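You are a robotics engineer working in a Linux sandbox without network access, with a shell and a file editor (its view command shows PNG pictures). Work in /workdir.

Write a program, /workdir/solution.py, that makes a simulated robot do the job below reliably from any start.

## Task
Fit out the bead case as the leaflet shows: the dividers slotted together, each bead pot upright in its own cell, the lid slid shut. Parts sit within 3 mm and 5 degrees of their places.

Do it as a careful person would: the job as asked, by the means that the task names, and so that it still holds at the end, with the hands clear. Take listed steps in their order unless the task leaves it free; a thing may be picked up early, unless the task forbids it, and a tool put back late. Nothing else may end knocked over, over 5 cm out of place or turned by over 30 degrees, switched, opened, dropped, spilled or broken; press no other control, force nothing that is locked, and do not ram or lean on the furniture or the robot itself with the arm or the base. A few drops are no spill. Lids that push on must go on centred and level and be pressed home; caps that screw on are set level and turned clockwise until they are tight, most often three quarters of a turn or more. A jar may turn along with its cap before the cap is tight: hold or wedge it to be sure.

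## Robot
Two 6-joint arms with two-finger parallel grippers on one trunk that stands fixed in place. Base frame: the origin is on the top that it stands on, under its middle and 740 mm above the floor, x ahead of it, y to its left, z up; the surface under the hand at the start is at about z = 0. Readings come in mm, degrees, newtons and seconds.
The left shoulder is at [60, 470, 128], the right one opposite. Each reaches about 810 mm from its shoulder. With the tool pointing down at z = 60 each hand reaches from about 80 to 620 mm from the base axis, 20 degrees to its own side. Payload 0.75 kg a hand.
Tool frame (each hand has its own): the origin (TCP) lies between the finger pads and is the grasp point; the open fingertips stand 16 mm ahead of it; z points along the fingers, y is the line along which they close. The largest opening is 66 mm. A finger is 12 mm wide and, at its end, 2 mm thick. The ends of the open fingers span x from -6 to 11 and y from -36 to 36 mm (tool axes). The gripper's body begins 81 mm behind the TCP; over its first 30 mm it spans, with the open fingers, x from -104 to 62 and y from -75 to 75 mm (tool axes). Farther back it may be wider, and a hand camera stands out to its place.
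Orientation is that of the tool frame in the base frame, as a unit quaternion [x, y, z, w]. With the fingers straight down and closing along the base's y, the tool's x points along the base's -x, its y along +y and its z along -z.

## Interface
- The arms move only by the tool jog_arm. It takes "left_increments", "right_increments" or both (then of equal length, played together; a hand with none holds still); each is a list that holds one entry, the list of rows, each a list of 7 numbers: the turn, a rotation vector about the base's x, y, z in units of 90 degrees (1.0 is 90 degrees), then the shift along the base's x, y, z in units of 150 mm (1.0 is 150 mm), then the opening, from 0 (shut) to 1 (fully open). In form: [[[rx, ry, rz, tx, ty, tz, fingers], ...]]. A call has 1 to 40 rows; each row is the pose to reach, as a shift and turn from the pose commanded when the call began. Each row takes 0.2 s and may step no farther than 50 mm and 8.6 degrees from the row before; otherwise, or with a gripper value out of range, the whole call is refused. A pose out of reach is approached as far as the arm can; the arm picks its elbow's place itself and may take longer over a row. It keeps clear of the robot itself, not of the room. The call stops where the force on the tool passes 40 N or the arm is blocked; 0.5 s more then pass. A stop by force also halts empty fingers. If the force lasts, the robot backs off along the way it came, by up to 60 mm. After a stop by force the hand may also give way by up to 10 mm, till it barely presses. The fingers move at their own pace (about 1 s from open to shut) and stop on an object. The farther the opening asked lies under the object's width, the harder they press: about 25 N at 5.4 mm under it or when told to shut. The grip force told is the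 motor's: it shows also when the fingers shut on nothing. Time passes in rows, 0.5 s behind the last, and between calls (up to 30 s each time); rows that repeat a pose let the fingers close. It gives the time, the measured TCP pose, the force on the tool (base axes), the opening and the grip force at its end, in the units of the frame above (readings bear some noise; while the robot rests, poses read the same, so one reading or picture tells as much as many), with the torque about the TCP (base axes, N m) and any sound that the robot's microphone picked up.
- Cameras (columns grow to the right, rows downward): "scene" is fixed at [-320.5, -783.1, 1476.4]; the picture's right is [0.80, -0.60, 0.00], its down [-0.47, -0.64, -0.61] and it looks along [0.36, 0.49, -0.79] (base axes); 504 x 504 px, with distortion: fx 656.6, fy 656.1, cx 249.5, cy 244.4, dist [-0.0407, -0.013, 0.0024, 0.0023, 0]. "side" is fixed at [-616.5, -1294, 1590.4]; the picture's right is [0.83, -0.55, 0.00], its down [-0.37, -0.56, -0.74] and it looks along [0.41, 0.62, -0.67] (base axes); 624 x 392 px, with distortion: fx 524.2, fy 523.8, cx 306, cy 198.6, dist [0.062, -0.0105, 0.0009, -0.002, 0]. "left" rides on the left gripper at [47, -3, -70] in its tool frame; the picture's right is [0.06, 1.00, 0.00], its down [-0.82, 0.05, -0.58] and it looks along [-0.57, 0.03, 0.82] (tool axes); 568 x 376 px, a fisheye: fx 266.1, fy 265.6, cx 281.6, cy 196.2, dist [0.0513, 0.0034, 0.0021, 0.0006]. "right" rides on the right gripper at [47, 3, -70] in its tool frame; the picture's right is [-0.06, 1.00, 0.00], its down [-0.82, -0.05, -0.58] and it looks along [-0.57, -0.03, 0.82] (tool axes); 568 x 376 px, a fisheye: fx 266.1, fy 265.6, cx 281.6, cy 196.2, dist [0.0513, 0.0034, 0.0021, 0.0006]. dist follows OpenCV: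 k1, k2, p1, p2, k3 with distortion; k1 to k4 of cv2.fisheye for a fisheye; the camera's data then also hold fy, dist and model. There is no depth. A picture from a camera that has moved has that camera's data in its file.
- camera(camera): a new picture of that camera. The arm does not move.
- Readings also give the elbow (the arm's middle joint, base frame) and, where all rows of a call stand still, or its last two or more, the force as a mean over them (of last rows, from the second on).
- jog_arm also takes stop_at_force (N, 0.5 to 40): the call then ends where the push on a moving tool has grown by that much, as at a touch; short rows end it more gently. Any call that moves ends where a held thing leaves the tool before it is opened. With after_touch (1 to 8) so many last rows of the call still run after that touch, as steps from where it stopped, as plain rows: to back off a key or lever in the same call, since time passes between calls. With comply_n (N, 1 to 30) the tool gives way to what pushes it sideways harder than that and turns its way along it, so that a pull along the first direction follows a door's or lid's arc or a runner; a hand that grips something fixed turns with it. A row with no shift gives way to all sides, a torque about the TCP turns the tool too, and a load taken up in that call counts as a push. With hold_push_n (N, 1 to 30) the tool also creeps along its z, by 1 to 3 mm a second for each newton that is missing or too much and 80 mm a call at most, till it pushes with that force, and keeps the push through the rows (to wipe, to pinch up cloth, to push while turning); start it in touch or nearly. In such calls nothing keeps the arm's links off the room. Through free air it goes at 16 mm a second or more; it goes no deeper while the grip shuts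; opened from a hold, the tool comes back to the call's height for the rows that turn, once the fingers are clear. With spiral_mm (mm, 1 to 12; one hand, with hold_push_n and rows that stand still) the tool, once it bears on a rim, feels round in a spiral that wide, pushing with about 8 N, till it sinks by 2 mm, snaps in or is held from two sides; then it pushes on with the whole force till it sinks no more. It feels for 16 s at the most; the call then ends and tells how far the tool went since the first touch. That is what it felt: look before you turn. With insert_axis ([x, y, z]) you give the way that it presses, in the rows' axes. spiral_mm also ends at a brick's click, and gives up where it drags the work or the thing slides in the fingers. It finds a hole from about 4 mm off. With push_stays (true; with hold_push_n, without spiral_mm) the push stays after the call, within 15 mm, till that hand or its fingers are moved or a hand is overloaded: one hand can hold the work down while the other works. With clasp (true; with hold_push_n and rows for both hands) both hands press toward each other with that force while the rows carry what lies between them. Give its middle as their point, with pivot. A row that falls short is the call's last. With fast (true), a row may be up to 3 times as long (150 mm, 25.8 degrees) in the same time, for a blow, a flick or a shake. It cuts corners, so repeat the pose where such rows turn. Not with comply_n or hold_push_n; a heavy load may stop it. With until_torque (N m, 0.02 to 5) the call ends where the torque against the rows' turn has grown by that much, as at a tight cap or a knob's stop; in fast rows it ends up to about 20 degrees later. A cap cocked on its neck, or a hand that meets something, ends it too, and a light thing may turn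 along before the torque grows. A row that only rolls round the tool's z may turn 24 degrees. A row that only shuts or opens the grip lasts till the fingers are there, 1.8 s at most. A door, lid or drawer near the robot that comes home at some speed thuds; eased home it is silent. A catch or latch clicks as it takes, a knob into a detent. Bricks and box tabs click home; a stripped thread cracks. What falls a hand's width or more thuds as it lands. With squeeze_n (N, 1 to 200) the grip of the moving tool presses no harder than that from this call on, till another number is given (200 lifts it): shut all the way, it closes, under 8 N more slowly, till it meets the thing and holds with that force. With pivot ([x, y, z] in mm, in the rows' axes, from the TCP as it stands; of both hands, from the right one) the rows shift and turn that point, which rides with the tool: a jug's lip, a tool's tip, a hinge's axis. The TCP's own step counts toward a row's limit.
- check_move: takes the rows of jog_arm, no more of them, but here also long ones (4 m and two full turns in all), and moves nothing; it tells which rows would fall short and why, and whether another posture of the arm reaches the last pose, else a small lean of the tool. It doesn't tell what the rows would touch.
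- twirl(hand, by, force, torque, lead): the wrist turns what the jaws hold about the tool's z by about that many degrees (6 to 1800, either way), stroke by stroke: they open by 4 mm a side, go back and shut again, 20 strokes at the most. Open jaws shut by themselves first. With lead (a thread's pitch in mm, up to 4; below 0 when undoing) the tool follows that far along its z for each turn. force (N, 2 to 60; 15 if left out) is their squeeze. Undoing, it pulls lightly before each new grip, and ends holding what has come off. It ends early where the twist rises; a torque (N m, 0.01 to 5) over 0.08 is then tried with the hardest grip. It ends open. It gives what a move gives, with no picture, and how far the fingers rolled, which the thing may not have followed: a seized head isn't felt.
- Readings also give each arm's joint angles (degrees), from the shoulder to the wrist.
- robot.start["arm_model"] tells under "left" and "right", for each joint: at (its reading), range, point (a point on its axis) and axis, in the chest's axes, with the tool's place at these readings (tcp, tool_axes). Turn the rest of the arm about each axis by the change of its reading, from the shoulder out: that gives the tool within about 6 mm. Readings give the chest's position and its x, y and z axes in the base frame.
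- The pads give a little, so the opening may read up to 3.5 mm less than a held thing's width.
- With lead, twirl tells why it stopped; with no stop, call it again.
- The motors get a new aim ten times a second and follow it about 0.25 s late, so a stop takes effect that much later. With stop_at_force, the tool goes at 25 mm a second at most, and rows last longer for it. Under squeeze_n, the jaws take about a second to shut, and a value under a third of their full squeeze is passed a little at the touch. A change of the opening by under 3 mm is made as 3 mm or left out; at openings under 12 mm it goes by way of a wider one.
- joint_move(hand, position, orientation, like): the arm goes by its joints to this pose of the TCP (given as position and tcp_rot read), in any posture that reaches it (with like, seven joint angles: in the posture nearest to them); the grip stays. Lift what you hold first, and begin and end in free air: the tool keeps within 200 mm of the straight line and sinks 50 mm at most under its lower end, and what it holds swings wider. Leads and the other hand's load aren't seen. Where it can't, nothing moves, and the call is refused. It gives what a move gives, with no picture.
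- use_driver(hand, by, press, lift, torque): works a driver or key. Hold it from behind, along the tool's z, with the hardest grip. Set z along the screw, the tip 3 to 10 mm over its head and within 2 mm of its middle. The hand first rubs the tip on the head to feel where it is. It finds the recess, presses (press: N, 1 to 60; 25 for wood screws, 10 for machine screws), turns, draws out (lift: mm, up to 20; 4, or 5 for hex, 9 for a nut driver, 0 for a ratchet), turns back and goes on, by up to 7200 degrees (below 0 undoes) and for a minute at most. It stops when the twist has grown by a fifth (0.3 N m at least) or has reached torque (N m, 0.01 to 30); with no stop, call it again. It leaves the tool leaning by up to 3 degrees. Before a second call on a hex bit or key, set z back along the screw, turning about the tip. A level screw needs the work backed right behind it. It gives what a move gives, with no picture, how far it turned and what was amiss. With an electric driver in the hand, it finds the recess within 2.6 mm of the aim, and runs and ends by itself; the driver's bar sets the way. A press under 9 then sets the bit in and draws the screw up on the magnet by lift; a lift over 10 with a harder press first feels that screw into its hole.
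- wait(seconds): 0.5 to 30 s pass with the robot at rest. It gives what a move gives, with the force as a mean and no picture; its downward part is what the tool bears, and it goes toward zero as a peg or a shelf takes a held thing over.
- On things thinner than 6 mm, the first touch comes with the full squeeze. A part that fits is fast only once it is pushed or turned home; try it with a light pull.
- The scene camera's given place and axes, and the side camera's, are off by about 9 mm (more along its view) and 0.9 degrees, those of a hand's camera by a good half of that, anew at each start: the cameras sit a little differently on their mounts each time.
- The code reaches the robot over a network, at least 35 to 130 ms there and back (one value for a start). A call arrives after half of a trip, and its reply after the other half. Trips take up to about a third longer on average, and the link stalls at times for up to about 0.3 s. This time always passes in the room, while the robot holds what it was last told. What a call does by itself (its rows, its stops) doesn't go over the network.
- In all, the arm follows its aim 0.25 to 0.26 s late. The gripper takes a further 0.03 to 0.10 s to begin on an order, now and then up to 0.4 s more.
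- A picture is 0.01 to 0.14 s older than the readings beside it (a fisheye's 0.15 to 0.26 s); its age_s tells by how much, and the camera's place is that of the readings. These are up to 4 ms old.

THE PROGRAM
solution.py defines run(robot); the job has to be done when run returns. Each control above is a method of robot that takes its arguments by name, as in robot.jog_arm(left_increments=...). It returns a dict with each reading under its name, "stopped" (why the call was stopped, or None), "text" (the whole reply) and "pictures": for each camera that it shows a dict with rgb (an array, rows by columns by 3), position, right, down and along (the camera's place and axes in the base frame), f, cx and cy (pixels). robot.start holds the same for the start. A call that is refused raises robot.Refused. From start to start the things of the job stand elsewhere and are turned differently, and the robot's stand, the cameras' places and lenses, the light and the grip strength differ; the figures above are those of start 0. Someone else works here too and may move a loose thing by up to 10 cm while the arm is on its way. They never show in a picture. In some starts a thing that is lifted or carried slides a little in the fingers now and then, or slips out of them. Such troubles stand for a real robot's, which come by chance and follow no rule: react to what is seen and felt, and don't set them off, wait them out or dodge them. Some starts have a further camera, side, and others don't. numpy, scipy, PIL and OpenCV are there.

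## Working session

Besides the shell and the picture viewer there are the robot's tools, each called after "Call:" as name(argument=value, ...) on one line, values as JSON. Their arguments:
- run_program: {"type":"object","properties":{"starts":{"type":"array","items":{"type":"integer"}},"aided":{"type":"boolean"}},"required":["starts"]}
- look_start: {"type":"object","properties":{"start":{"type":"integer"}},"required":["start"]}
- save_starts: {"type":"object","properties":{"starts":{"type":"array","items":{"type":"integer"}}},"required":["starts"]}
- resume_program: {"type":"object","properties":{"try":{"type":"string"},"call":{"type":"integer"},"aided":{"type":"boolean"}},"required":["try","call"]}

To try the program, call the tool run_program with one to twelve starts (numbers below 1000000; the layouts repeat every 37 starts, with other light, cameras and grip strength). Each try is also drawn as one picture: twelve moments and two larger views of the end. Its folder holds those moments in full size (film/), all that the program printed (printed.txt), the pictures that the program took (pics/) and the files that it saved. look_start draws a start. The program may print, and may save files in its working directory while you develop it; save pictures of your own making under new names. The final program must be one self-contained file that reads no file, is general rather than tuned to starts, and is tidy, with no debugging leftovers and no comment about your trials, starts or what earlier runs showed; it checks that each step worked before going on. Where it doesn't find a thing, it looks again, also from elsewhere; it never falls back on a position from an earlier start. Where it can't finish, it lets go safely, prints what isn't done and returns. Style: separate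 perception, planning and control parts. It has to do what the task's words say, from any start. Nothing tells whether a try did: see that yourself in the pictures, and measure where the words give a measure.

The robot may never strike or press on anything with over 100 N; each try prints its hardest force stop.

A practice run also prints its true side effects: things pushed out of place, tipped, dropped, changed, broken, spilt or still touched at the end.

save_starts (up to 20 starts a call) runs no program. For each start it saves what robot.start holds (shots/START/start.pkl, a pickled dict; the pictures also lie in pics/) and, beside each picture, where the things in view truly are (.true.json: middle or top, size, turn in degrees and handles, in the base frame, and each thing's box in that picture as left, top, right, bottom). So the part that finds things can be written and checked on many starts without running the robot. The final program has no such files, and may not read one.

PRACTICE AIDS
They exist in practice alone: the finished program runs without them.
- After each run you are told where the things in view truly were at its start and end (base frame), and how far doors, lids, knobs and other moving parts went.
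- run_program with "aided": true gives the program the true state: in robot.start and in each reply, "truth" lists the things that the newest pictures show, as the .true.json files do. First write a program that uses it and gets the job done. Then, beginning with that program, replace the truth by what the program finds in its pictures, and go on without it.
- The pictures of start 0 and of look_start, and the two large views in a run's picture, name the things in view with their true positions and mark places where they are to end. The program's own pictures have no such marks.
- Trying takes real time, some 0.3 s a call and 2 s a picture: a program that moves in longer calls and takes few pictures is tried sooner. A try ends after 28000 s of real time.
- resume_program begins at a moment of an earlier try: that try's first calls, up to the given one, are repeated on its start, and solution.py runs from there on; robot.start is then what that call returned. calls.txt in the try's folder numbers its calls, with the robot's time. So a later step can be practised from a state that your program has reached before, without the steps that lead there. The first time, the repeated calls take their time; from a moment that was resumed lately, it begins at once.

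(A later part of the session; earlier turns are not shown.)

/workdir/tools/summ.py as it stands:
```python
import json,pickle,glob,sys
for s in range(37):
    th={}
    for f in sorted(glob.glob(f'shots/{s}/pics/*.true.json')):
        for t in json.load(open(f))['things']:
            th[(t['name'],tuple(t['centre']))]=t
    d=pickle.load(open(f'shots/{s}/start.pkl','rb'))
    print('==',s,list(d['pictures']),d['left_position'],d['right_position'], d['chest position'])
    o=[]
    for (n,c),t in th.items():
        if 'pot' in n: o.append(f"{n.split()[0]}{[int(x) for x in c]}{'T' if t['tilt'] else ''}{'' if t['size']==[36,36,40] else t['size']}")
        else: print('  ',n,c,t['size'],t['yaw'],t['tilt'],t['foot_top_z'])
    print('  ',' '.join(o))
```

View /workdir/view/m1.png

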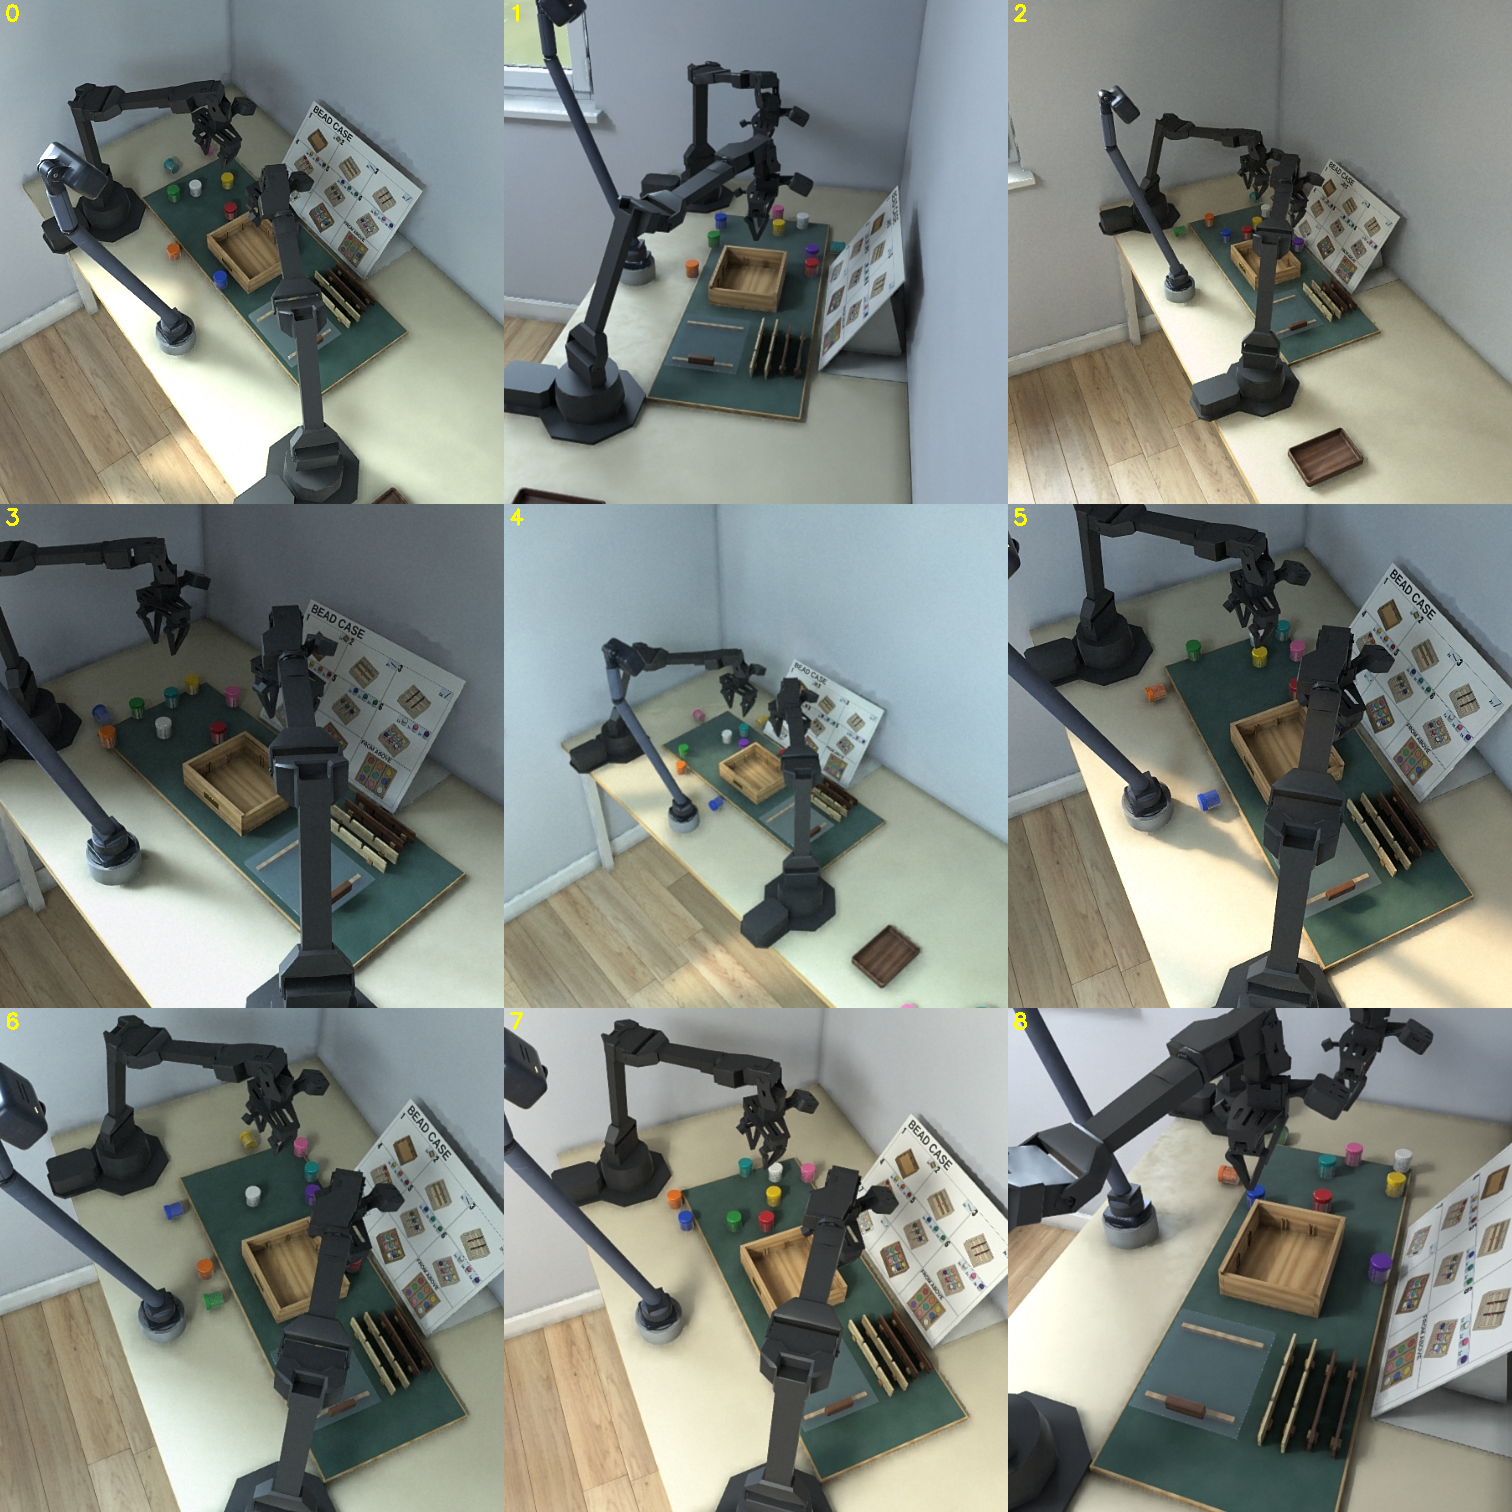

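View /workdir/view/m2.png

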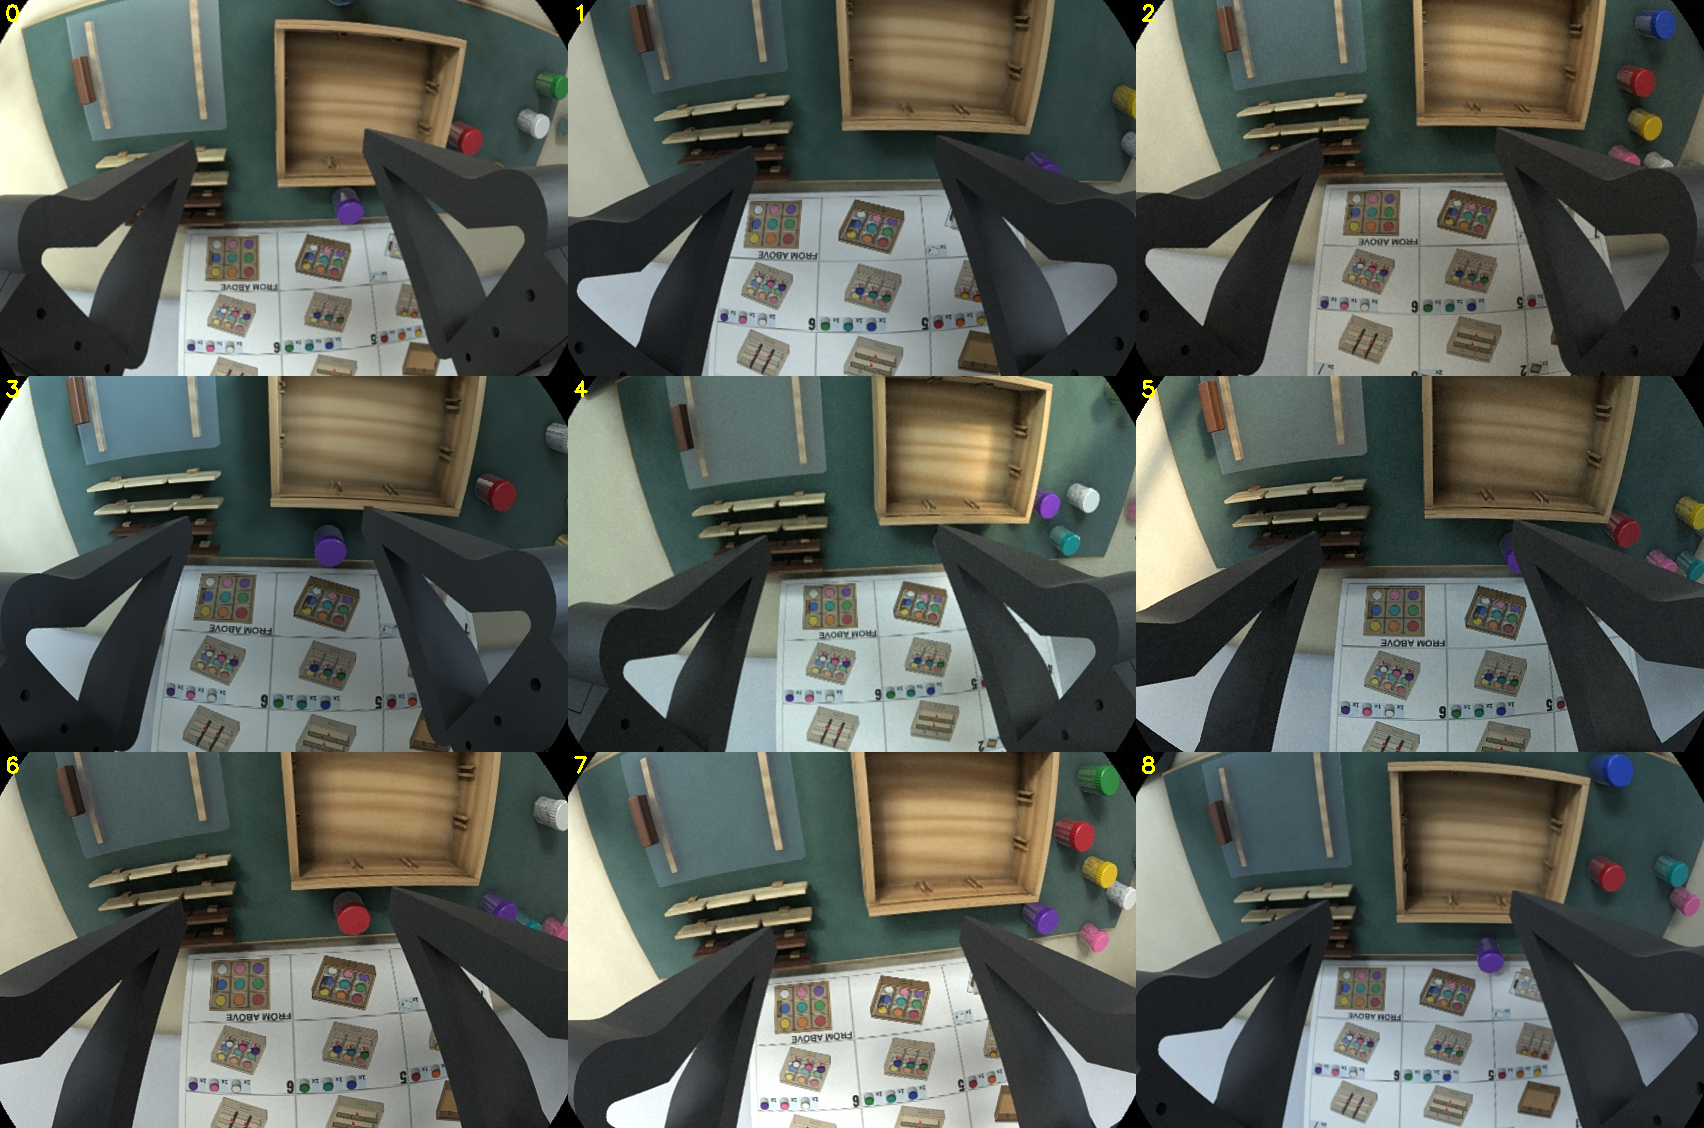

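```bash
cd /workdir; python3 tools/summ.py | awk '/^==/{print} /case/{print} /red\[/{print}' | tail -63; python3 tools/summ.py | grep -E "divider|lid|case|board" | sed 's/(\([0-9.]*\), [-0-9.]*,/(\1,/' | sort | uniq -c
```

```text
   red[439, 92, 32] orange[118, 154, 18]T yellow[407, 346, 32] green[129, -73, 18]T teal[410, 258, 32] blue[175, 247, 32] purple[462, -36, 32] pink[466, 327, 32] white[345, 196, 32]
== 16 ['scene', 'right', 'left', 'side'] [328.2, 353.5, 236.8] [286.9, -14.4, 233.7] [-0.1, 0.1, 128.1]
   wooden bead case (305.0, 90.0, 41.0) [192.0, 168.0, 58.0] -90.0 0 [12.0, 70.0]
   red[464, 104, 32] orange[130, 164, 18]T yellow[312, 400, 32] green[236, 383, 32] teal[291, 502, 18]T blue[142, 231, 20] purple[455, 224, 32] pink[528, 356, 18]T white[413, 422, 32]
== 17 ['scene', 'right', 'left', 'side'] [383.5, 298.1, 235.8] [394.9, -469.1, 202.5] [-0.1, 0.0, 128.1]
   wooden bead case (305.0, 90.0, 41.0) [192.0, 168.0, 58.0] -90.0 0 [12.0, 70.0]
   red[441, 95, 32] orange[258, 389, 32] yellow[482, 353, 32] green[130, 218, 18]T teal[435, 428, 32] blue[190, 308, 32] purple[457, 270, 32] pink[366, 439, 32] white[424, 335, 32]
== 18 ['scene', 'right', 'left', 'side'] [371.5, 444.8, 309.6] [394.5, -468.8, 202.5] [-0.1, -0.1, 128.1]
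   red[333, 234, 32] orange[190, 380, 32] yellow[465, 424, 32] green[131, 196, 20] teal[402, 505, 18]T blue[178, 309, 32] purple[460, 11, 32] pink[405, 316, 32] white[323, 335, 32]
== 19 ['scene', 'right', 'left', 'side'] [301.8, 186.1, 271.9] [339.0, -92.5, 234.2] [0.1, -0.1, 128.0]
   wooden bead case (305.0, 40.0, 41.0) [192.0, 168.0, 58.0] -90.0 0 [12.0, 70.0]
   red[454, 49, 32] orange[231, 193, 32] yellow[427, 318, 32] green[142, 323, 20] teal[401, 460, 18]T blue[173, 141, 32] purple[452, -18, 32] pink[354, 340, 32] white[280, 332, 32]
== 20 ['scene', 'right', 'left', 'side'] [311.3, 167.7, 235.6] [339.2, -91.9, 234.9] [-0.0, -0.0, 128.2]
   wooden bead case (305.0, -10.0, 41.0) [192.0, 168.0, 58.0] -90.0 0 [12.0, 70.0]
   red[446, 93, 32] orange[168, 208, 32] yellow[395, 194, 32] green[257, 177, 32] teal[332, 191, 32] blue[128, 93, 20] purple[457, 164, 32] pink[477, 285, 32] white[404, 356, 32]
== 21 ['scene', 'right', 'left', 'side'] [329.4, 128.3, 255.4] [331.6, -117.2, 234.7] [-0.1, 0.2, 128.0]
   wooden bead case (305.0, -10.0, 41.0) [192.0, 168.0, 58.0] -90.0 0 [12.0, 70.0]
   red[444, 11, 32] orange[242, 337, 32] yellow[385, 215, 32] green[186, -23, 32] teal[398, 272, 32] blue[144, 50, 20] purple[441, 177, 32] pink[452, 349, 32] white[315, 275, 32]
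== 22 ['scene', 'right', 'left', 'side'] [332.8, 120.4, 273.7] [334.3, -112.7, 265.5] [-0.0, 0.1, 128.1]
   wooden bead case (305.0, -10.0, 41.0) [192.0, 168.0, 58.0] -90.0 0 [12.0, 70.0]
   red[421, -6, 32] orange[147, 174, 20] yellow[479, 302, 32] green[244, 299, 32] teal[381, 327, 32] blue[140, -81, 20] purple[443, 132, 32] pink[307, 215, 32] white[312, 398, 18]T
== 23 ['scene', 'right', 'left', 'side'] [327.2, 308.8, 236.3] [286.1, -22.6, 233.2] [0.0, 0.0, 128.0]
   wooden bead case (305.0, 40.0, 41.0) [192.0, 168.0, 58.0] -90.0 0 [12.0, 70.0]
   red[305, 195, 32] orange[190, 313, 32] yellow[442, 405, 32] green[201, 227, 32] teal[464, 256, 32] blue[195, 457, 18]T purple[456, -35, 32] pink[479, 324, 32] white[347, 403, 32]
== 24 ['scene', 'right', 'left', 'side'] [295.7, 194.9, 267.8] [325.4, -135.1, 235.0] [0.1, 0.0, 128.2]
   wooden bead case (305.0, -10.0, 41.0) [192.0, 168.0, 58.0] -90.0 0 [12.0, 70.0]
   red[424, 69, 32] orange[123, 159, 18]T yellow[424, 189, 32] green[252, 223, 32] teal[410, 308, 32] blue[169, 316, 32] purple[427, 128, 32] pink[301, 333, 32] white[338, 204, 32]
== 25 ['scene', 'right', 'left', 'side'] [303.2, 181.7, 236.2] [281.3, -66.7, 280.6] [0.1, -0.1, 127.8]
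   wooden bead case (305.0, -10.0, 41.0) [192.0, 168.0, 58.0] -90.0 0 [12.0, 70.0]
   red[274, 132, 32] orange[184, 280, 32] yellow[295, 335, 32] green[182, 106, 32] teal[372, 327, 32] blue[185, 408, 18]T purple[438, 28, 32] pink[477, 298, 32] white[389, 205, 32]
== 26 ['scene', 'right', 'left', 'side'] [307.8, 174.3, 235.3] [332.8, -114.6, 234.4] [0.0, -0.1, 128.0]
   wooden bead case (305.0, -10.0, 41.0) [192.0, 168.0, 58.0] -90.0 0 [12.0, 70.0]
   red[455, 8, 32] orange[247, 158, 32] yellow[314, 192, 32] green[145, 288, 20] teal[285, 273, 32] blue[145, 121, 20] purple[421, 114, 32] pink[302, 405, 18]T white[460, 294, 32]
== 27 ['scene', 'right', 'left', 'side'] [423.2, 390.9, 235.3] [286.7, -25.1, 233.2] [0.1, -0.1, 128.1]
   wooden bead case (305.0, 90.0, 41.0) [192.0, 168.0, 58.0] -90.0 0 [12.0, 70.0]
   red[467, 164, 32] orange[188, 409, 32] yellow[460, 370, 32] green[244, 226, 32] teal[373, 500, 18]T blue[130, 51, 18]T purple[462, 32, 32] pink[296, 443, 32] white[280, 293, 32]
== 28 ['scene', 'right', 'left', 'side'] [291.2, 201.5, 282.3] [339.9, -90.1, 234.4] [-0.0, -0.0, 127.9]
   wooden bead case (305.0, 40.0, 41.0) [192.0, 168.0, 58.0] -90.0 0 [12.0, 70.0]
   red[430, 8, 32] orange[200, 267, 32] yellow[461, 355, 32] green[135, 314, 20] teal[371, 382, 32] blue[143, 169, 20] purple[332, 204, 32] pink[289, 381, 32] white[305, 265, 32]
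== 29 ['scene', 'right', 'left', 'side'] [341.4, 240.4, 235.6] [345.6, -65.7, 233.7] [-0.1, -0.1, 128.2]
   wooden bead case (305.0, -10.0, 41.0) [192.0, 168.0, 58.0] -90.0 0 [12.0, 70.0]
   red[433, -111, 32] orange[147, 311, 20] yellow[421, 196, 32] green[265, 229, 32] teal[374, 271, 32] blue[171, 241, 32] purple[438, 11, 32] pink[301, 342, 32] white[399, 356, 32]
== 30 ['scene', 'right', 'left', 'side'] [321.3, 147.0, 234.7] [324.2, -137.9, 234.9] [0.0, 0.0, 128.0]
   wooden bead case (305.0, -10.0, 41.0) [192.0, 168.0, 58.0] -90.0 0 [12.0, 70.0]
   red[447, -84, 32] orange[224, 342, 32] yellow[341, 186, 32] green[254, 173, 32] teal[449, 296, 32] blue[117, 50, 18]T purple[423, 153, 32] pink[322, 250, 32] white[475, 239, 32]
== 31 ['scene', 'right', 'left', 'side'] [304.9, 179.4, 236.1] [342.9, -78.6, 234.1] [-0.1, 0.1, 128.0]
   wooden bead case (305.0, -10.0, 41.0) [192.0, 168.0, 58.0] -90.0 0 [12.0, 70.0]
   red[426, -102, 32] orange[175, 277, 32] yellow[387, 278, 32] green[116, 141, 18]T teal[477, 254, 32] blue[204, 359, 32] purple[388, 178, 32] pink[329, 318, 32] white[309, 258, 32]
== 32 ['scene', 'right', 'left', 'side'] [344.5, 236.8, 235.8] [286.6, -23.2, 233.7] [-0.0, 0.0, 127.9]
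   wooden bead case (305.0, 40.0, 41.0) [192.0, 168.0, 58.0] -90.0 0 [12.0, 70.0]
   red[316, 205, 32] orange[222, 365, 32] yellow[474, 277, 32] green[114, 248, 18]T teal[367, 369, 32] blue[174, 162, 32] purple[420, 199, 32] pink[425, 360, 32] white[293, 460, 18]T
== 33 ['scene', 'right', 'left', 'side'] [309.8, 171.3, 277.9] [276.9, -80.3, 266.2] [0.2, -0.1, 128.0]
   wooden bead case (305.0, -10.0, 41.0) [192.0, 168.0, 58.0] -90.0 0 [12.0, 70.0]
   red[390, 136, 32] orange[191, 317, 32] yellow[411, 272, 32] green[145, 89, 20] teal[517, 289, 18]T blue[188, 218, 32] purple[463, 14, 32] pink[363, 408, 18]T white[349, 293, 32]
== 34 ['scene', 'right', 'left', 'side'] [311.2, 280.1, 313.3] [346.9, -56.3, 233.5] [0.0, 0.1, 127.9]
   wooden bead case (305.0, 40.0, 41.0) [192.0, 168.0, 58.0] -90.0 0 [12.0, 70.0]
   red[437, 164, 32] orange[214, 452, 18]T yellow[295, 264, 32] green[177, 73, 32] teal[313, 450, 18]T blue[215, 340, 32] purple[433, -53, 32] pink[442, 366, 32] white[529, 300, 18]T
== 35 ['scene', 'right', 'left', 'side'] [343.7, 238.2, 236.0] [338.2, -95.4, 234.3] [-0.3, -0.1, 128.2]
   wooden bead case (305.0, -10.0, 41.0) [192.0, 168.0, 58.0] -90.0 0 [12.0, 70.0]
   red[448, 12, 32] orange[177, -31, 32] yellow[282, 258, 32] green[198, 184, 32] teal[526, 224, 18]T blue[132, 273, 20] purple[448, 124, 32] pink[296, 405, 18]T white[374, 300, 32]
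== 36 ['scene', 'right', 'left', 'side'] [314.8, 160.4, 235.6] [342.8, -80.2, 233.9] [0.0, 0.1, 128.1]
   wooden bead case (305.0, -10.0, 41.0) [192.0, 168.0, 58.0] -90.0 0 [12.0, 70.0]
   red[348, 170, 32] orange[248, 408, 18]T yellow[484, 282, 32] green[170, 217, 32] teal[388, 305, 32] blue[118, 343, 18]T purple[413, 123, 32] pink[309, 255, 32] white[483, 219, 32]
     36    green project board (325.0, 11.0) [800.0, 320.0, 22.0] -90.0 0 [0.0, 22.0]
     37    long divider (367.0, 26.0) [175.0, 4.0, 28.0] -90.0 0 [12.0, 40.0]
     37    long divider (399.0, 26.0) [175.0, 4.0, 28.0] -90.0 0 [12.0, 40.0]
     37    short divider (431.0, 26.0) [151.0, 4.0, 28.0] -90.0 0 [12.0, 40.0]
     37    short divider (463.0, 26.0) [151.0, 4.0, 28.0] -90.0 0 [12.0, 40.0]
     37    sliding lid (257.0, 31.0) [184.0, 159.0, 22.0] -90.0 0 [20.0, 42.0]
     36    wooden bead case (305.0, 41.0) [192.0, 168.0, 58.0] -90.0 0 [12.0, 70.0]
```

Call:
look_start(start=8)

```text
time: 0.0
left_position: [353.8, 222.0, 235.3]
left_tcp_rot: [0.003, 1.0, 0.007, -0.008]
left_ft_force: [-0.2, 0.0, 0.1]
left_torque: [0.02, 0.03, 0.03]
left_finger_gap: 66.0
left_gripper_force: 0.1
left_joint angles: [40.2, 5.7, 0.0, 81.6, 0.0, 94.0, 39.8]
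left_elbow: [127.9, 412.9, 421.2]
right_position: [278.2, -75.9, 260.4]
right_tcp_rot: [-0.004, 1.0, -0.01, -0.006]
right_ft_force: [0.3, 0.0, -0.1]
right_torque: [-0.02, 0.0, -0.05]
right_finger_gap: 66.0
right_gripper_force: 0.0
right_joint angles: [61.0, 21.3, 0.0, 54.4, 0.1, 105.6, 60.6]
right_elbow: [139.9, -326.0, 386.0]
chest position: [-0.1, 0.1, 127.9]
chest axes: [[1.0, 0.0, 0.0], [0.0, 1.0, 0.0], [0.0, 0.0, 1.0]]
pictures: runs/003_start8/pics/000_scene.png, runs/003_start8/pics/000_right.png, runs/003_start8/pics/000_left.png, runs/003_start8/pics/000_side.png
```

View /workdir/runs/003_start8/pics/000_scene.png

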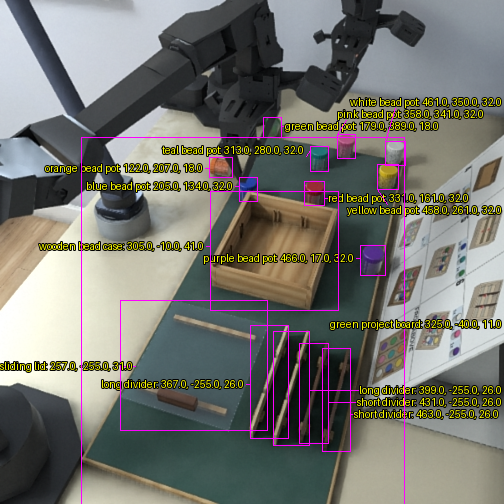

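```bash
cd /workdir; ls -R runs | head; python3 - <<'E'
import pickle,numpy as np,cv2
ims=[]
for s in (1,7,8,3):
    d=pickle.load(open(f'shots/{s}/start.pkl','rb'))
    im=d['pictures']['right']['rgb'][:,:,::-1]
    ims.append(cv2.resize(im[175:376,170:440][::-1,::-1],None,fx=3,fy=3,interpolation=cv2.INTER_CUBIC))
cv2.imwrite('view/a.png',np.vstack([np.hstack(ims[:2]),np.hstack(ims[2:])]))
for s in range(0,37,4):
    d=pickle.load(open(f'shots/{s}/start.pkl','rb'))
    for c in ('right','left','scene'):
        p=d['pictures'][c]; print(s,c,p['rgb'].shape,p['f'],p['cx'],p['cy'],p['dist'],p['model'],p['position'])
E
```

```text
runs:
003_start8

runs/003_start8:
pics

runs/003_start8/pics:
000_left.json
000_left.png
000_right.json
0 right (376, 568, 3) 266.1 281.6 196.2 [0.0513 0.0034 0.0021 0.0006] fisheye [241.9  -4.8 307.6]
0 left (376, 568, 3) 266.1 281.6 196.2 [0.0513 0.0034 0.0021 0.0006] fisheye [239.4 205.2 375. ]
0 scene (504, 504, 3) 656.6 249.5 244.4 [-0.0407 -0.013   0.0024  0.0023  0.    ] radial [-320.5 -783.1 1476.4]
4 right (376, 568, 3) 266.1 281.6 196.2 [0.0513 0.0034 0.0021 0.0006] fisheye [ 277.2 -138.2  336.1]
4 left (376, 568, 3) 266.1 281.6 196.2 [0.0513 0.0034 0.0021 0.0006] fisheye [288.4 109.2 305.1]
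4 scene (504, 504, 3) 656.6 249.5 244.4 [-0.0407 -0.013   0.0024  0.0023  0.    ] radial [ -805.6 -1260.6  1569.3]
8 right (376, 568, 3) 266.1 281.6 196.2 [0.0513 0.0034 0.0021 0.0006] fisheye [230.7 -73.2 331.8]
8 left (376, 568, 3) 266.1 281.6 196.2 [0.0513 0.0034 0.0021 0.0006] fisheye [307.1 218.8 306.1]
8 scene (504, 504, 3) 554.0 249.5 244.4 [-0.0407 -0.013   0.0024  0.0023  0.    ] radial [ 478.6 -672.4  700.6]
12 right (376, 568, 3) 266.1 281.6 196.2 [0.0513 0.0034 0.0021 0.0006] fisheye [241.  -18.3 329.4]
12 left (376, 568, 3) 266.1 281.6 196.2 [0.0513 0.0034 0.0021 0.0006] fisheye [257.3 284.4 335.9]
12 scene (504, 504, 3) 607.7 249.5 244.4 [-0.0407 -0.013   0.0024  0.0023  0.    ] radial [-386.2 -741.9  827.1]
16 right (376, 568, 3) 266.1 281.6 196.2 [0.0513 0.0034 0.0021 0.0006] fisheye [240.8  -9.7 304.5]
16 left (376, 568, 3) 266.1 281.6 196.2 [0.0513 0.0034 0.0021 0.0006] fisheye [282.5 350.3 307.4]
16 scene (504, 504, 3) 656.6 249.5 244.4 [-0.0407 -0.013   0.0024  0.0023  0.    ] radial [ -269.1 -1097.7  1190.1]
20 right (376, 568, 3) 266.1 281.6 196.2 [0.0513 0.0034 0.0021 0.0006] fisheye [293.8 -89.1 305.9]
20 left (376, 568, 3) 266.1 281.6 196.2 [0.0513 0.0034 0.0021 0.0006] fisheye [264.3 163.1 306.3]
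20 scene (504, 504, 3) 656.6 249.5 244.4 [-0.0407 -0.013   0.0024  0.0023  0.    ] radial [ -970.6 -1198.1  1556.2]
24 right (376, 568, 3) 266.1 281.6 196.2 [0.0513 0.0034 0.0021 0.0006] fisheye [ 278.1 -132.   305.9]
24 left (376, 568, 3) 266.1 281.6 196.2 [0.0513 0.0034 0.0021 0.0006] fisheye [248.9 191.6 338.2]
24 scene (504, 504, 3) 656.6 249.5 244.4 [-0.0407 -0.013   0.0024  0.0023  0.    ] radial [-408.8 -898.1 1421.2]
28 right (376, 568, 3) 266.1 281.6 196.2 [0.0513 0.0034 0.0021 0.0006] fisheye [293.3 -87.3 305.5]
28 left (376, 568, 3) 266.1 281.6 196.2 [0.0513 0.0034 0.0021 0.0006] fisheye [244.2 198.  352.9]
28 scene (504, 504, 3) 488.5 249.5 244.4 [-0.0407 -0.013   0.0024  0.0023  0.    ] radial [ 123.9 -544.8  864.9]
32 right (376, 568, 3) 266.1 281.6 196.2 [0.0513 0.0034 0.0021 0.0006] fisheye [240.2 -18.3 304.6]
32 left (376, 568, 3) 266.1 281.6 196.2 [0.0513 0.0034 0.0021 0.0006] fisheye [298.8 233.4 306.8]
32 scene (504, 504, 3) 656.6 249.5 244.4 [-0.0407 -0.013   0.0024  0.0023  0.    ] radial [-575.7 -961.7 1223.2]
36 right (376, 568, 3) 266.1 281.6 196.2 [0.0513 0.0034 0.0021 0.0006] fisheye [295.5 -76.5 304.9]
36 left (376, 568, 3) 266.1 281.6 196.2 [0.0513 0.0034 0.0021 0.0006] fisheye [268.1 157.2 306. ]
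36 scene (504, 504, 3) 656.6 249.5 244.4 [-0.0407 -0.013   0.0024  0.0023  0.    ] radial [-1025.4 -1190.8  1486.9]
```

View /workdir/view/a.png

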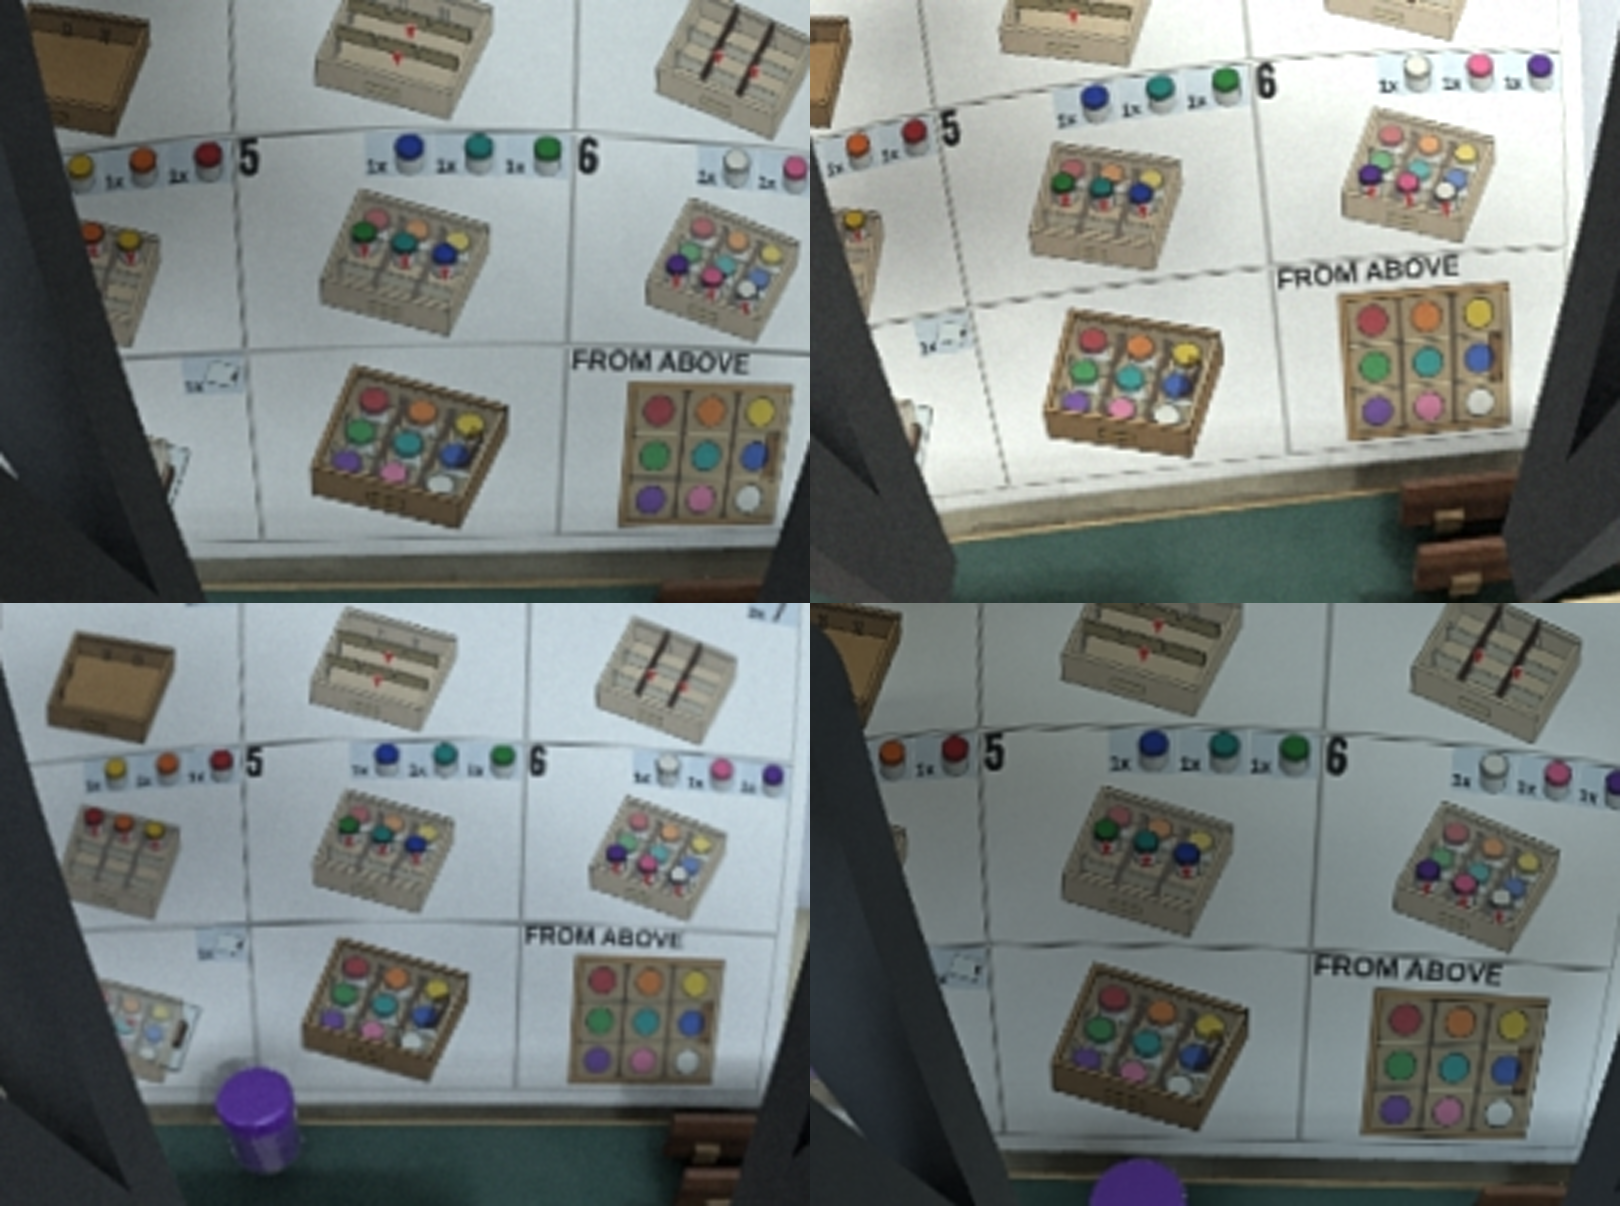

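```bash
cd /workdir; mkdir -p exp; cat > exp/base.py <<'E'
import numpy as np, pickle, time
from scipy.spatial.transform import Rotation as Rot
DOWN=np.diag([-1.,1,-1])
def RR(yaw=0,pitch=0,roll=0):
    # yaw about base z; pitch about tool y; roll about tool x
    return Rot.from_euler('z',yaw,degrees=True).as_matrix()@DOWN@Rot.from_euler('y',pitch,degrees=True).as_matrix()@Rot.from_euler('x',roll,degrees=True).as_matrix()
class Dev:
    def __init__(s,robot):
        s.r=robot; s.last=robot.start; s.log=[('start',None,robot.start)]
        s.cmd={h:[np.array(robot.start[h+'_position']),Rot.from_quat(robot.start[h+'_tcp_rot']).as_matrix()] for h in('left','right')}
        s.grip={h:min(1,robot.start[h+'_finger_gap']/66) for h in('left','right')}
    def pose(s,h): return np.array(s.last[h+'_position']),Rot.from_quat(s.last[h+'_tcp_rot']).as_matrix()
    def go(s,h,p=None,R=None,g=None,step=30,hold=1,tag='',**kw):
        p0,R0=s.cmd[h]
        p=p0 if p is None else np.array(p,float); R=R0 if R is None else R
        if g is not None: s.grip[h]=g
        rv=Rot.from_matrix(R@R0.T).as_rotvec(degrees=True); d=p-p0
        n=int(max(1,np.ceil(np.linalg.norm(d)/step),np.ceil(np.linalg.norm(rv)/7)))
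        rows=[list(rv*k/n/90)+list(d*k/n/150)+[s.grip[h]] for k in list(range(1,n+1))+[n]*hold]
        t=time.time()
        r=s.r.jog_arm(**{h+'_increments':[rows]},**kw)
        s.cmd[h]=[p,R]; s.last=r; s.log.append(('jog',(h,p,R,s.grip[h],tag),r))
        pp,Rm=s.pose(h)
        print(tag,h,'cmd',p.round(1),'err',(pp-p).round(1),Rot.from_matrix(Rm@R.T).as_rotvec(degrees=True).round(2),'F',r[h+'_ft_force'],'gap',r[h+'_finger_gap'],'t',r['time'],'stop',r['stopped'],list(r.get('pictures',{})),'%.1fs'%(time.time()-t))
        return r
    def cam(s,c,tag=''):
        r=s.r.camera(camera=c); s.log.append(('cam',(c,tag),r)); return r
    def save(s): pickle.dump(s.log,open('log.pkl','wb'))
E
cat exp/base.py > solution.py; cat >> solution.py <<'E'
def run(robot):
    d=Dev(robot)
    try:
        r=d.go('left',[300,330,260],RR()); print(r['text']); print(r.keys())
        r=d.go('right',[300,-10,200],RR(),hold=3)
        r=d.cam('right'); print(r['text']); print(r.keys())
        for p,R in [([300,-10,130],RR()),([300,-10,110],RR(90)),([300,-10,110],RR(-90)),([330,-10,100],RR()),([290,-60,100],RR(90)),([290,30,100],RR(-90)),
                    ([305,-130,100],RR(90,-25)),([260,-255,110],RR()),([260,-300,80],RR(-90)),([257,-370,70],RR(90)),([370,-255,100],RR()),([399,-255,90],RR(90)),([420,-255,80],RR())]:
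            d.go('right',p,R,hold=3); d.cam('right')
        d.go('right',[300,-255,150],RR(),g=0,hold=6); d.cam('right')
        d.cam('scene')
    finally: d.save()
E
```

```text
(no output)
```

Call:
run_program(starts=[8], aided=true)

```text
start 8: the program ran to its end; ended at 68 s after 32 calls; force stops 0; side effects: none; picture: runs/004_start8/film.png
truly, at the start (base frame, mm): long divider middle [367.0, -255.0, 26.0], turned -90.0 degrees; long divider middle [399.0, -255.0, 26.0], turned -90.0 degrees; short divider middle [431.0, -255.0, 26.0], turned -90.0 degrees; short divider middle [463.0, -255.0, 26.0], turned -90.0 degrees; red bead pot middle [331.0, 161.0, 32.0], turned 158.0 degrees; orange bead pot middle [122.0, 207.0, 18.0], turned -87.0 degrees; yellow bead pot middle [458.0, 261.0, 32.0], turned -172.0 degrees; green bead pot middle [179.0, 389.0, 18.0], turned -173.0 degrees; teal bead pot middle [313.0, 280.0, 32.0], turned -102.0 degrees; blue bead pot middle [205.0, 134.0, 32.0], turned 25.0 degrees; purple bead pot middle [466.0, 17.0, 32.0], turned -91.0 degrees; pink bead pot middle [358.0, 341.0, 32.0], turned 25.0 degrees; white bead pot middle [461.0, 350.0, 32.0], turned 2.0 degrees; sliding lid middle [257.0, -255.0, 31.0], turned -90.0 degrees; wooden bead case middle [305.0, -10.0, 41.0], turned -90.0 degrees; green project board middle [325.0, -40.0, 11.0], turned -90.0 degrees
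truly, at the end (base frame, mm): long divider middle [367.0, -255.0, 26.0], turned -90.0 degrees; long divider middle [399.0, -255.0, 26.0], turned -90.0 degrees; short divider middle [431.0, -255.0, 26.0], turned -90.0 degrees; short divider middle [463.0, -255.0, 26.0], turned -90.0 degrees; red bead pot middle [331.0, 161.0, 32.0], turned 158.0 degrees; orange bead pot middle [122.0, 207.0, 18.0], turned -87.0 degrees; yellow bead pot middle [458.0, 261.0, 32.0], turned -172.0 degrees; green bead pot middle [179.0, 389.0, 18.0], turned -173.0 degrees; teal bead pot middle [313.0, 280.0, 32.0], turned -102.0 degrees; blue bead pot middle [205.0, 134.0, 32.0], turned 25.0 degrees; purple bead pot middle [466.0, 17.0, 32.0], turned -91.0 degrees; pink bead pot middle [358.0, 341.0, 32.0], turned 25.0 degrees; white bead pot middle [461.0, 350.0, 32.0], turned 2.0 degrees; sliding lid middle [257.0, -255.0, 31.0], turned -90.0 degrees; green project board middle [325.0, -40.0, 11.0], turned -90.0 degrees; wooden bead case middle [305.0, -10.0, 41.0], turned -90.0 degrees
ow a turn about the tool's z of: [200.0, -140.0]
chest position: [-0.1, 0.1, 127.9]
chest axes: [[1.0, 0.0, 0.0], [0.0, 1.0, 0.0], [0.0, 0.0, 1.0]]
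dict_keys(['stopped', 'text', 'time', 'left_position', 'left_tcp_rot', 'left_ft_force', 'left_torque', 'left_finger_gap', 'left_gripper_force', 'left_joint angles', 'left_elbow', 'right_position', 'right_tcp_rot', 'right_ft_force', 'right_torque', 'right_finger_gap', 'right_gripper_force', 'right_joint angles', 'right_elbow', "left joints allow a turn about the tool's z of", 'chest position', 'chest axes', 'truth', 'pictures'])
 right cmd [300. -10. 200.] err [ 1.  -3.6  0.3] [0.   0.11 0.11] F [-6.3, -11.9, -4.6] gap 66.0 t 3.9 stop None [] 0.6s
taken
dict_keys(['stopped', 'text', 'taken', 'truth', 'pictures'])
 right cmd [300. -10. 130.] err [ 1.4 -2.7 -9. ] [-0.69  0.46  0.  ] F [7.0, 11.4, 2.3] gap 66.0 t 5.9 stop None [] 0.6s
 right cmd [300. -10. 110.] err [-2.6 -1.9  2.3] [-0.24  1.7  -0.16] F [-0.4, -1.4, 1.5] gap 66.0 t 9.9 stop None [] 1.3s
 right cmd [300. -10. 110.] err [-0.1 -4.8 -1.2] [-1.78 -0.49  0.16] F [-1.9, -4.5, 0.4] gap 66.0 t 16.4 stop None [] 1.9s
 right cmd [330. -10. 100.] err [-3.6 -3.8 -0.8] [ 0.11  0.   -0.11] F [-6.4, -10.4, -1.7] gap 66.0 t 20.4 stop None [] 1.2s
 right cmd [290. -60. 100.] err [ 0.7 -3.9 -5.8] [-1.3   2.27 -0.49] F [5.1, 8.5, -0.7] gap 66.0 t 24.4 stop None [] 1.2s
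 right cmd [290.  30. 100.] err [-0.1 -5.5 -0.4] [-1.86 -0.57  0.16] F [-5.5, -12.2, -2.2] gap 66.0 t 31.0 stop None [] 2.0s
 right cmd [ 305. -130.  100.] err [-2.6 -1.7 -1.9] [-0.5   2.37  0.53] F [4.6, 5.8, -2.1] gap 66.0 t 37.5 stop None [] 1.8s
 right cmd [ 260. -255.  110.] err [-1.5 -1.3  4.3] [0.46 0.11 0.57] F [3.7, 4.7, -0.1] gap 66.0 t 41.7 stop None [] 1.3s
 right cmd [ 260. -300.   80.] err [-1.4 -1.2  5. ] [-1.38 -0.57  0.16] F [2.7, 2.1, -0.7] gap 66.0 t 45.7 stop None [] 1.2s
 right cmd [ 257. -370.   70.] err [-2.3 -0.6  6.4] [ 0.32  1.94 -0.32] F [3.9, 3.3, 0.0] gap 66.0 t 52.3 stop None [] 2.1s
 right cmd [ 370. -255.  100.] err [-3.8 -5.   3. ] [0.46 0.46 0.  ] F [-3.9, -4.3, -1.8] gap 66.0 t 56.2 stop None [] 1.2s
 right cmd [ 399. -255.   90.] err [-5.2 -2.   3.4] [-0.08  2.35  0.  ] F [-6.7, -3.3, -1.1] gap 66.0 t 60.2 stop None [] 1.4s
 right cmd [ 420. -255.   80.] err [-5.9 -2.7  2.8] [0.57 0.46 0.46] F [-7.0, -3.0, -0.8] gap 66.0 t 64.2 stop None [] 1.3s
 right cmd [ 300. -255.  150.] err [-0.1 -1.7  2.5] [ 0.57  0.23 -0.23] F [5.3, 3.4, 0.4] gap 0.0 t 67.2 stop None [] 0.9s
```

```bash
cd /workdir; ls runs/004_start8 runs/004_start8/pics | head -60; head -30 runs/004_start8/printed.txt; head -8 runs/004_start8/calls.txt; cat > tools/sheet.py <<'E'
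import sys,cv2,numpy as np,os
out=sys.argv[1]; cols=int(sys.argv[2]); sc=float(sys.argv[3]); fs=sys.argv[4:]
ims=[]
for f in fs:
    im=cv2.imread(f); im=cv2.resize(im,None,fx=sc,fy=sc,interpolation=cv2.INTER_CUBIC if sc>1 else cv2.INTER_AREA)
    cv2.putText(im,os.path.basename(f)[:-4],(5,18),0,0.55,(0,255,255),1); ims.append(im)
h=max(i.shape[0] for i in ims);w=max(i.shape[1] for i in ims)
rows=(len(ims)+cols-1)//cols
M=np.zeros((rows*h,cols*w,3),np.uint8)
for k,i in enumerate(ims): M[(k//cols)*h:(k//cols)*h+i.shape[0],(k%cols)*w:(k%cols)*w+i.shape[1]]=i
cv2.imwrite(out,M)
E
python3 tools/sheet.py view/a.png 3 1 $(ls runs/004_start8/pics/*right.png | tail -15)
```

```text
runs/004_start8:
calls.txt
film
film.png
log.pkl
pics
printed.txt
solution.py

runs/004_start8/pics:
000_left.json
000_left.png
000_right.json
000_right.png
000_scene.json
000_scene.png
000_side.json
000_side.png
003_right.json
003_right.png
006_right.json
006_right.png
008_right.json
008_right.png
011_right.json
011_right.png
013_right.json
013_right.png
016_right.json
016_right.png
019_right.json
019_right.png
022_right.json
022_right.png
024_right.json
024_right.png
027_right.json
027_right.png
030_right.json
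030_right.png
032_right.json
032_right.png
035_right.json
035_right.png
037_right.json
037_right.png
040_right.json
040_right.png
041_scene.json
041_scene.png
 left cmd [300. 330. 260.] err [ 2.3 -2.8  2.8] [-0.23 -0.11  0.23] F [4.8, -3.0, 3.2] gap 66.0 t 1.9 stop None [] 0.7s
time: 1.9
left_position: [302.3, 327.2, 262.8]
left_tcp_rot: [-0.002, 1.0, -0.002, 0.001]
left_ft_force: [4.8, -3.0, 3.2]
left_torque: [0.0, -0.11, 0.08]
left_finger_gap: 66.0
left_gripper_force: 0.0
left_joint angles: [30.4, -14.6, 0.0, 99.1, 0.2, 95.4, 30.5]
left_elbow: [44.0, 479.1, 432.8]
right_position: [278.3, -75.7, 260.3]
right_tcp_rot: [-0.004, 1.0, -0.009, -0.006]
right_ft_force: [0.0, 2.1, 1.4]
right_torque: [-0.1, -0.01, -0.04]
right_finger_gap: 66.0
right_gripper_force: 0.1
right_joint angles: [61.0, 21.3, 0.0, 54.4, 0.1, 105.6, 60.5]
right_elbow: [139.9, -326.0, 386.0]
left joints allow a turn about the tool's z of: [200.0, -140.0]
chest position: [-0.1, 0.1, 127.9]
chest axes: [[1.0, 0.0, 0.0], [0.0, 1.0, 0.0], [0.0, 0.0, 1.0]]
dict_keys(['stopped', 'text', 'time', 'left_position', 'left_tcp_rot', 'left_ft_force', 'left_torque', 'left_finger_gap', 'left_gripper_force', 'left_joint angles', 'left_elbow', 'right_position', 'right_tcp_rot', 'right_ft_force', 'right_torque', 'right_finger_gap', 'right_gripper_force', 'right_joint angles', 'right_elbow', "left joints allow a turn about the tool's z of", 'chest position', 'chest axes', 'truth', 'pictures'])
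 right cmd [300. -10. 200.] err [ 1.  -3.6  0.3] [0.   0.11 0.11] F [-6.3, -11.9, -4.6] gap 66.0 t 3.9 stop None [] 0.6s
taken
dict_keys(['stopped', 'text', 'taken', 'truth', 'pictures'])
 right cmd [300. -10. 130.] err [ 1.4 -2.7 -9. ] [-0.69  0.46  0.  ] F [7.0, 11.4, 2.3] gap 66.0 t 5.9 stop None [] 0.6s
 right cmd [300. -10. 110.] err [-2.6 -1.9  2.3] [-0.24  1.7  -0.16] F [-0.4, -1.4, 1.5] gap 66.0 t 9.9 stop None [] 1.3s
 right cmd [300. -10. 110.] err [-0.1 -4.8 -1.2] [-1.78 -0.49  0.16] F [-1.9, -4.5, 0.4] gap 66.0 t 16.4 stop None [] 1.9s
 right cmd [330. -10. 100.] err [-3.6 -3.8 -0.8] [ 0.11  0.   -0.11] F [-6.4, -10.4, -1.7] gap 66.0 t 20.4 stop None [] 1.2s
 right cmd [290. -60. 100.] err [ 0.7 -3.9 -5.8] [-1.3   2.27 -0.49] F [5.1, 8.5, -0.7] gap 66.0 t 24.4 stop None [] 1.2s
1 1.9 s jog_arm
2 3.9 s jog_arm
3 4.0 s camera
4 5.9 s jog_arm
5 6.0 s camera
6 9.9 s jog_arm
7 10.0 s camera
8 16.4 s jog_arm
```

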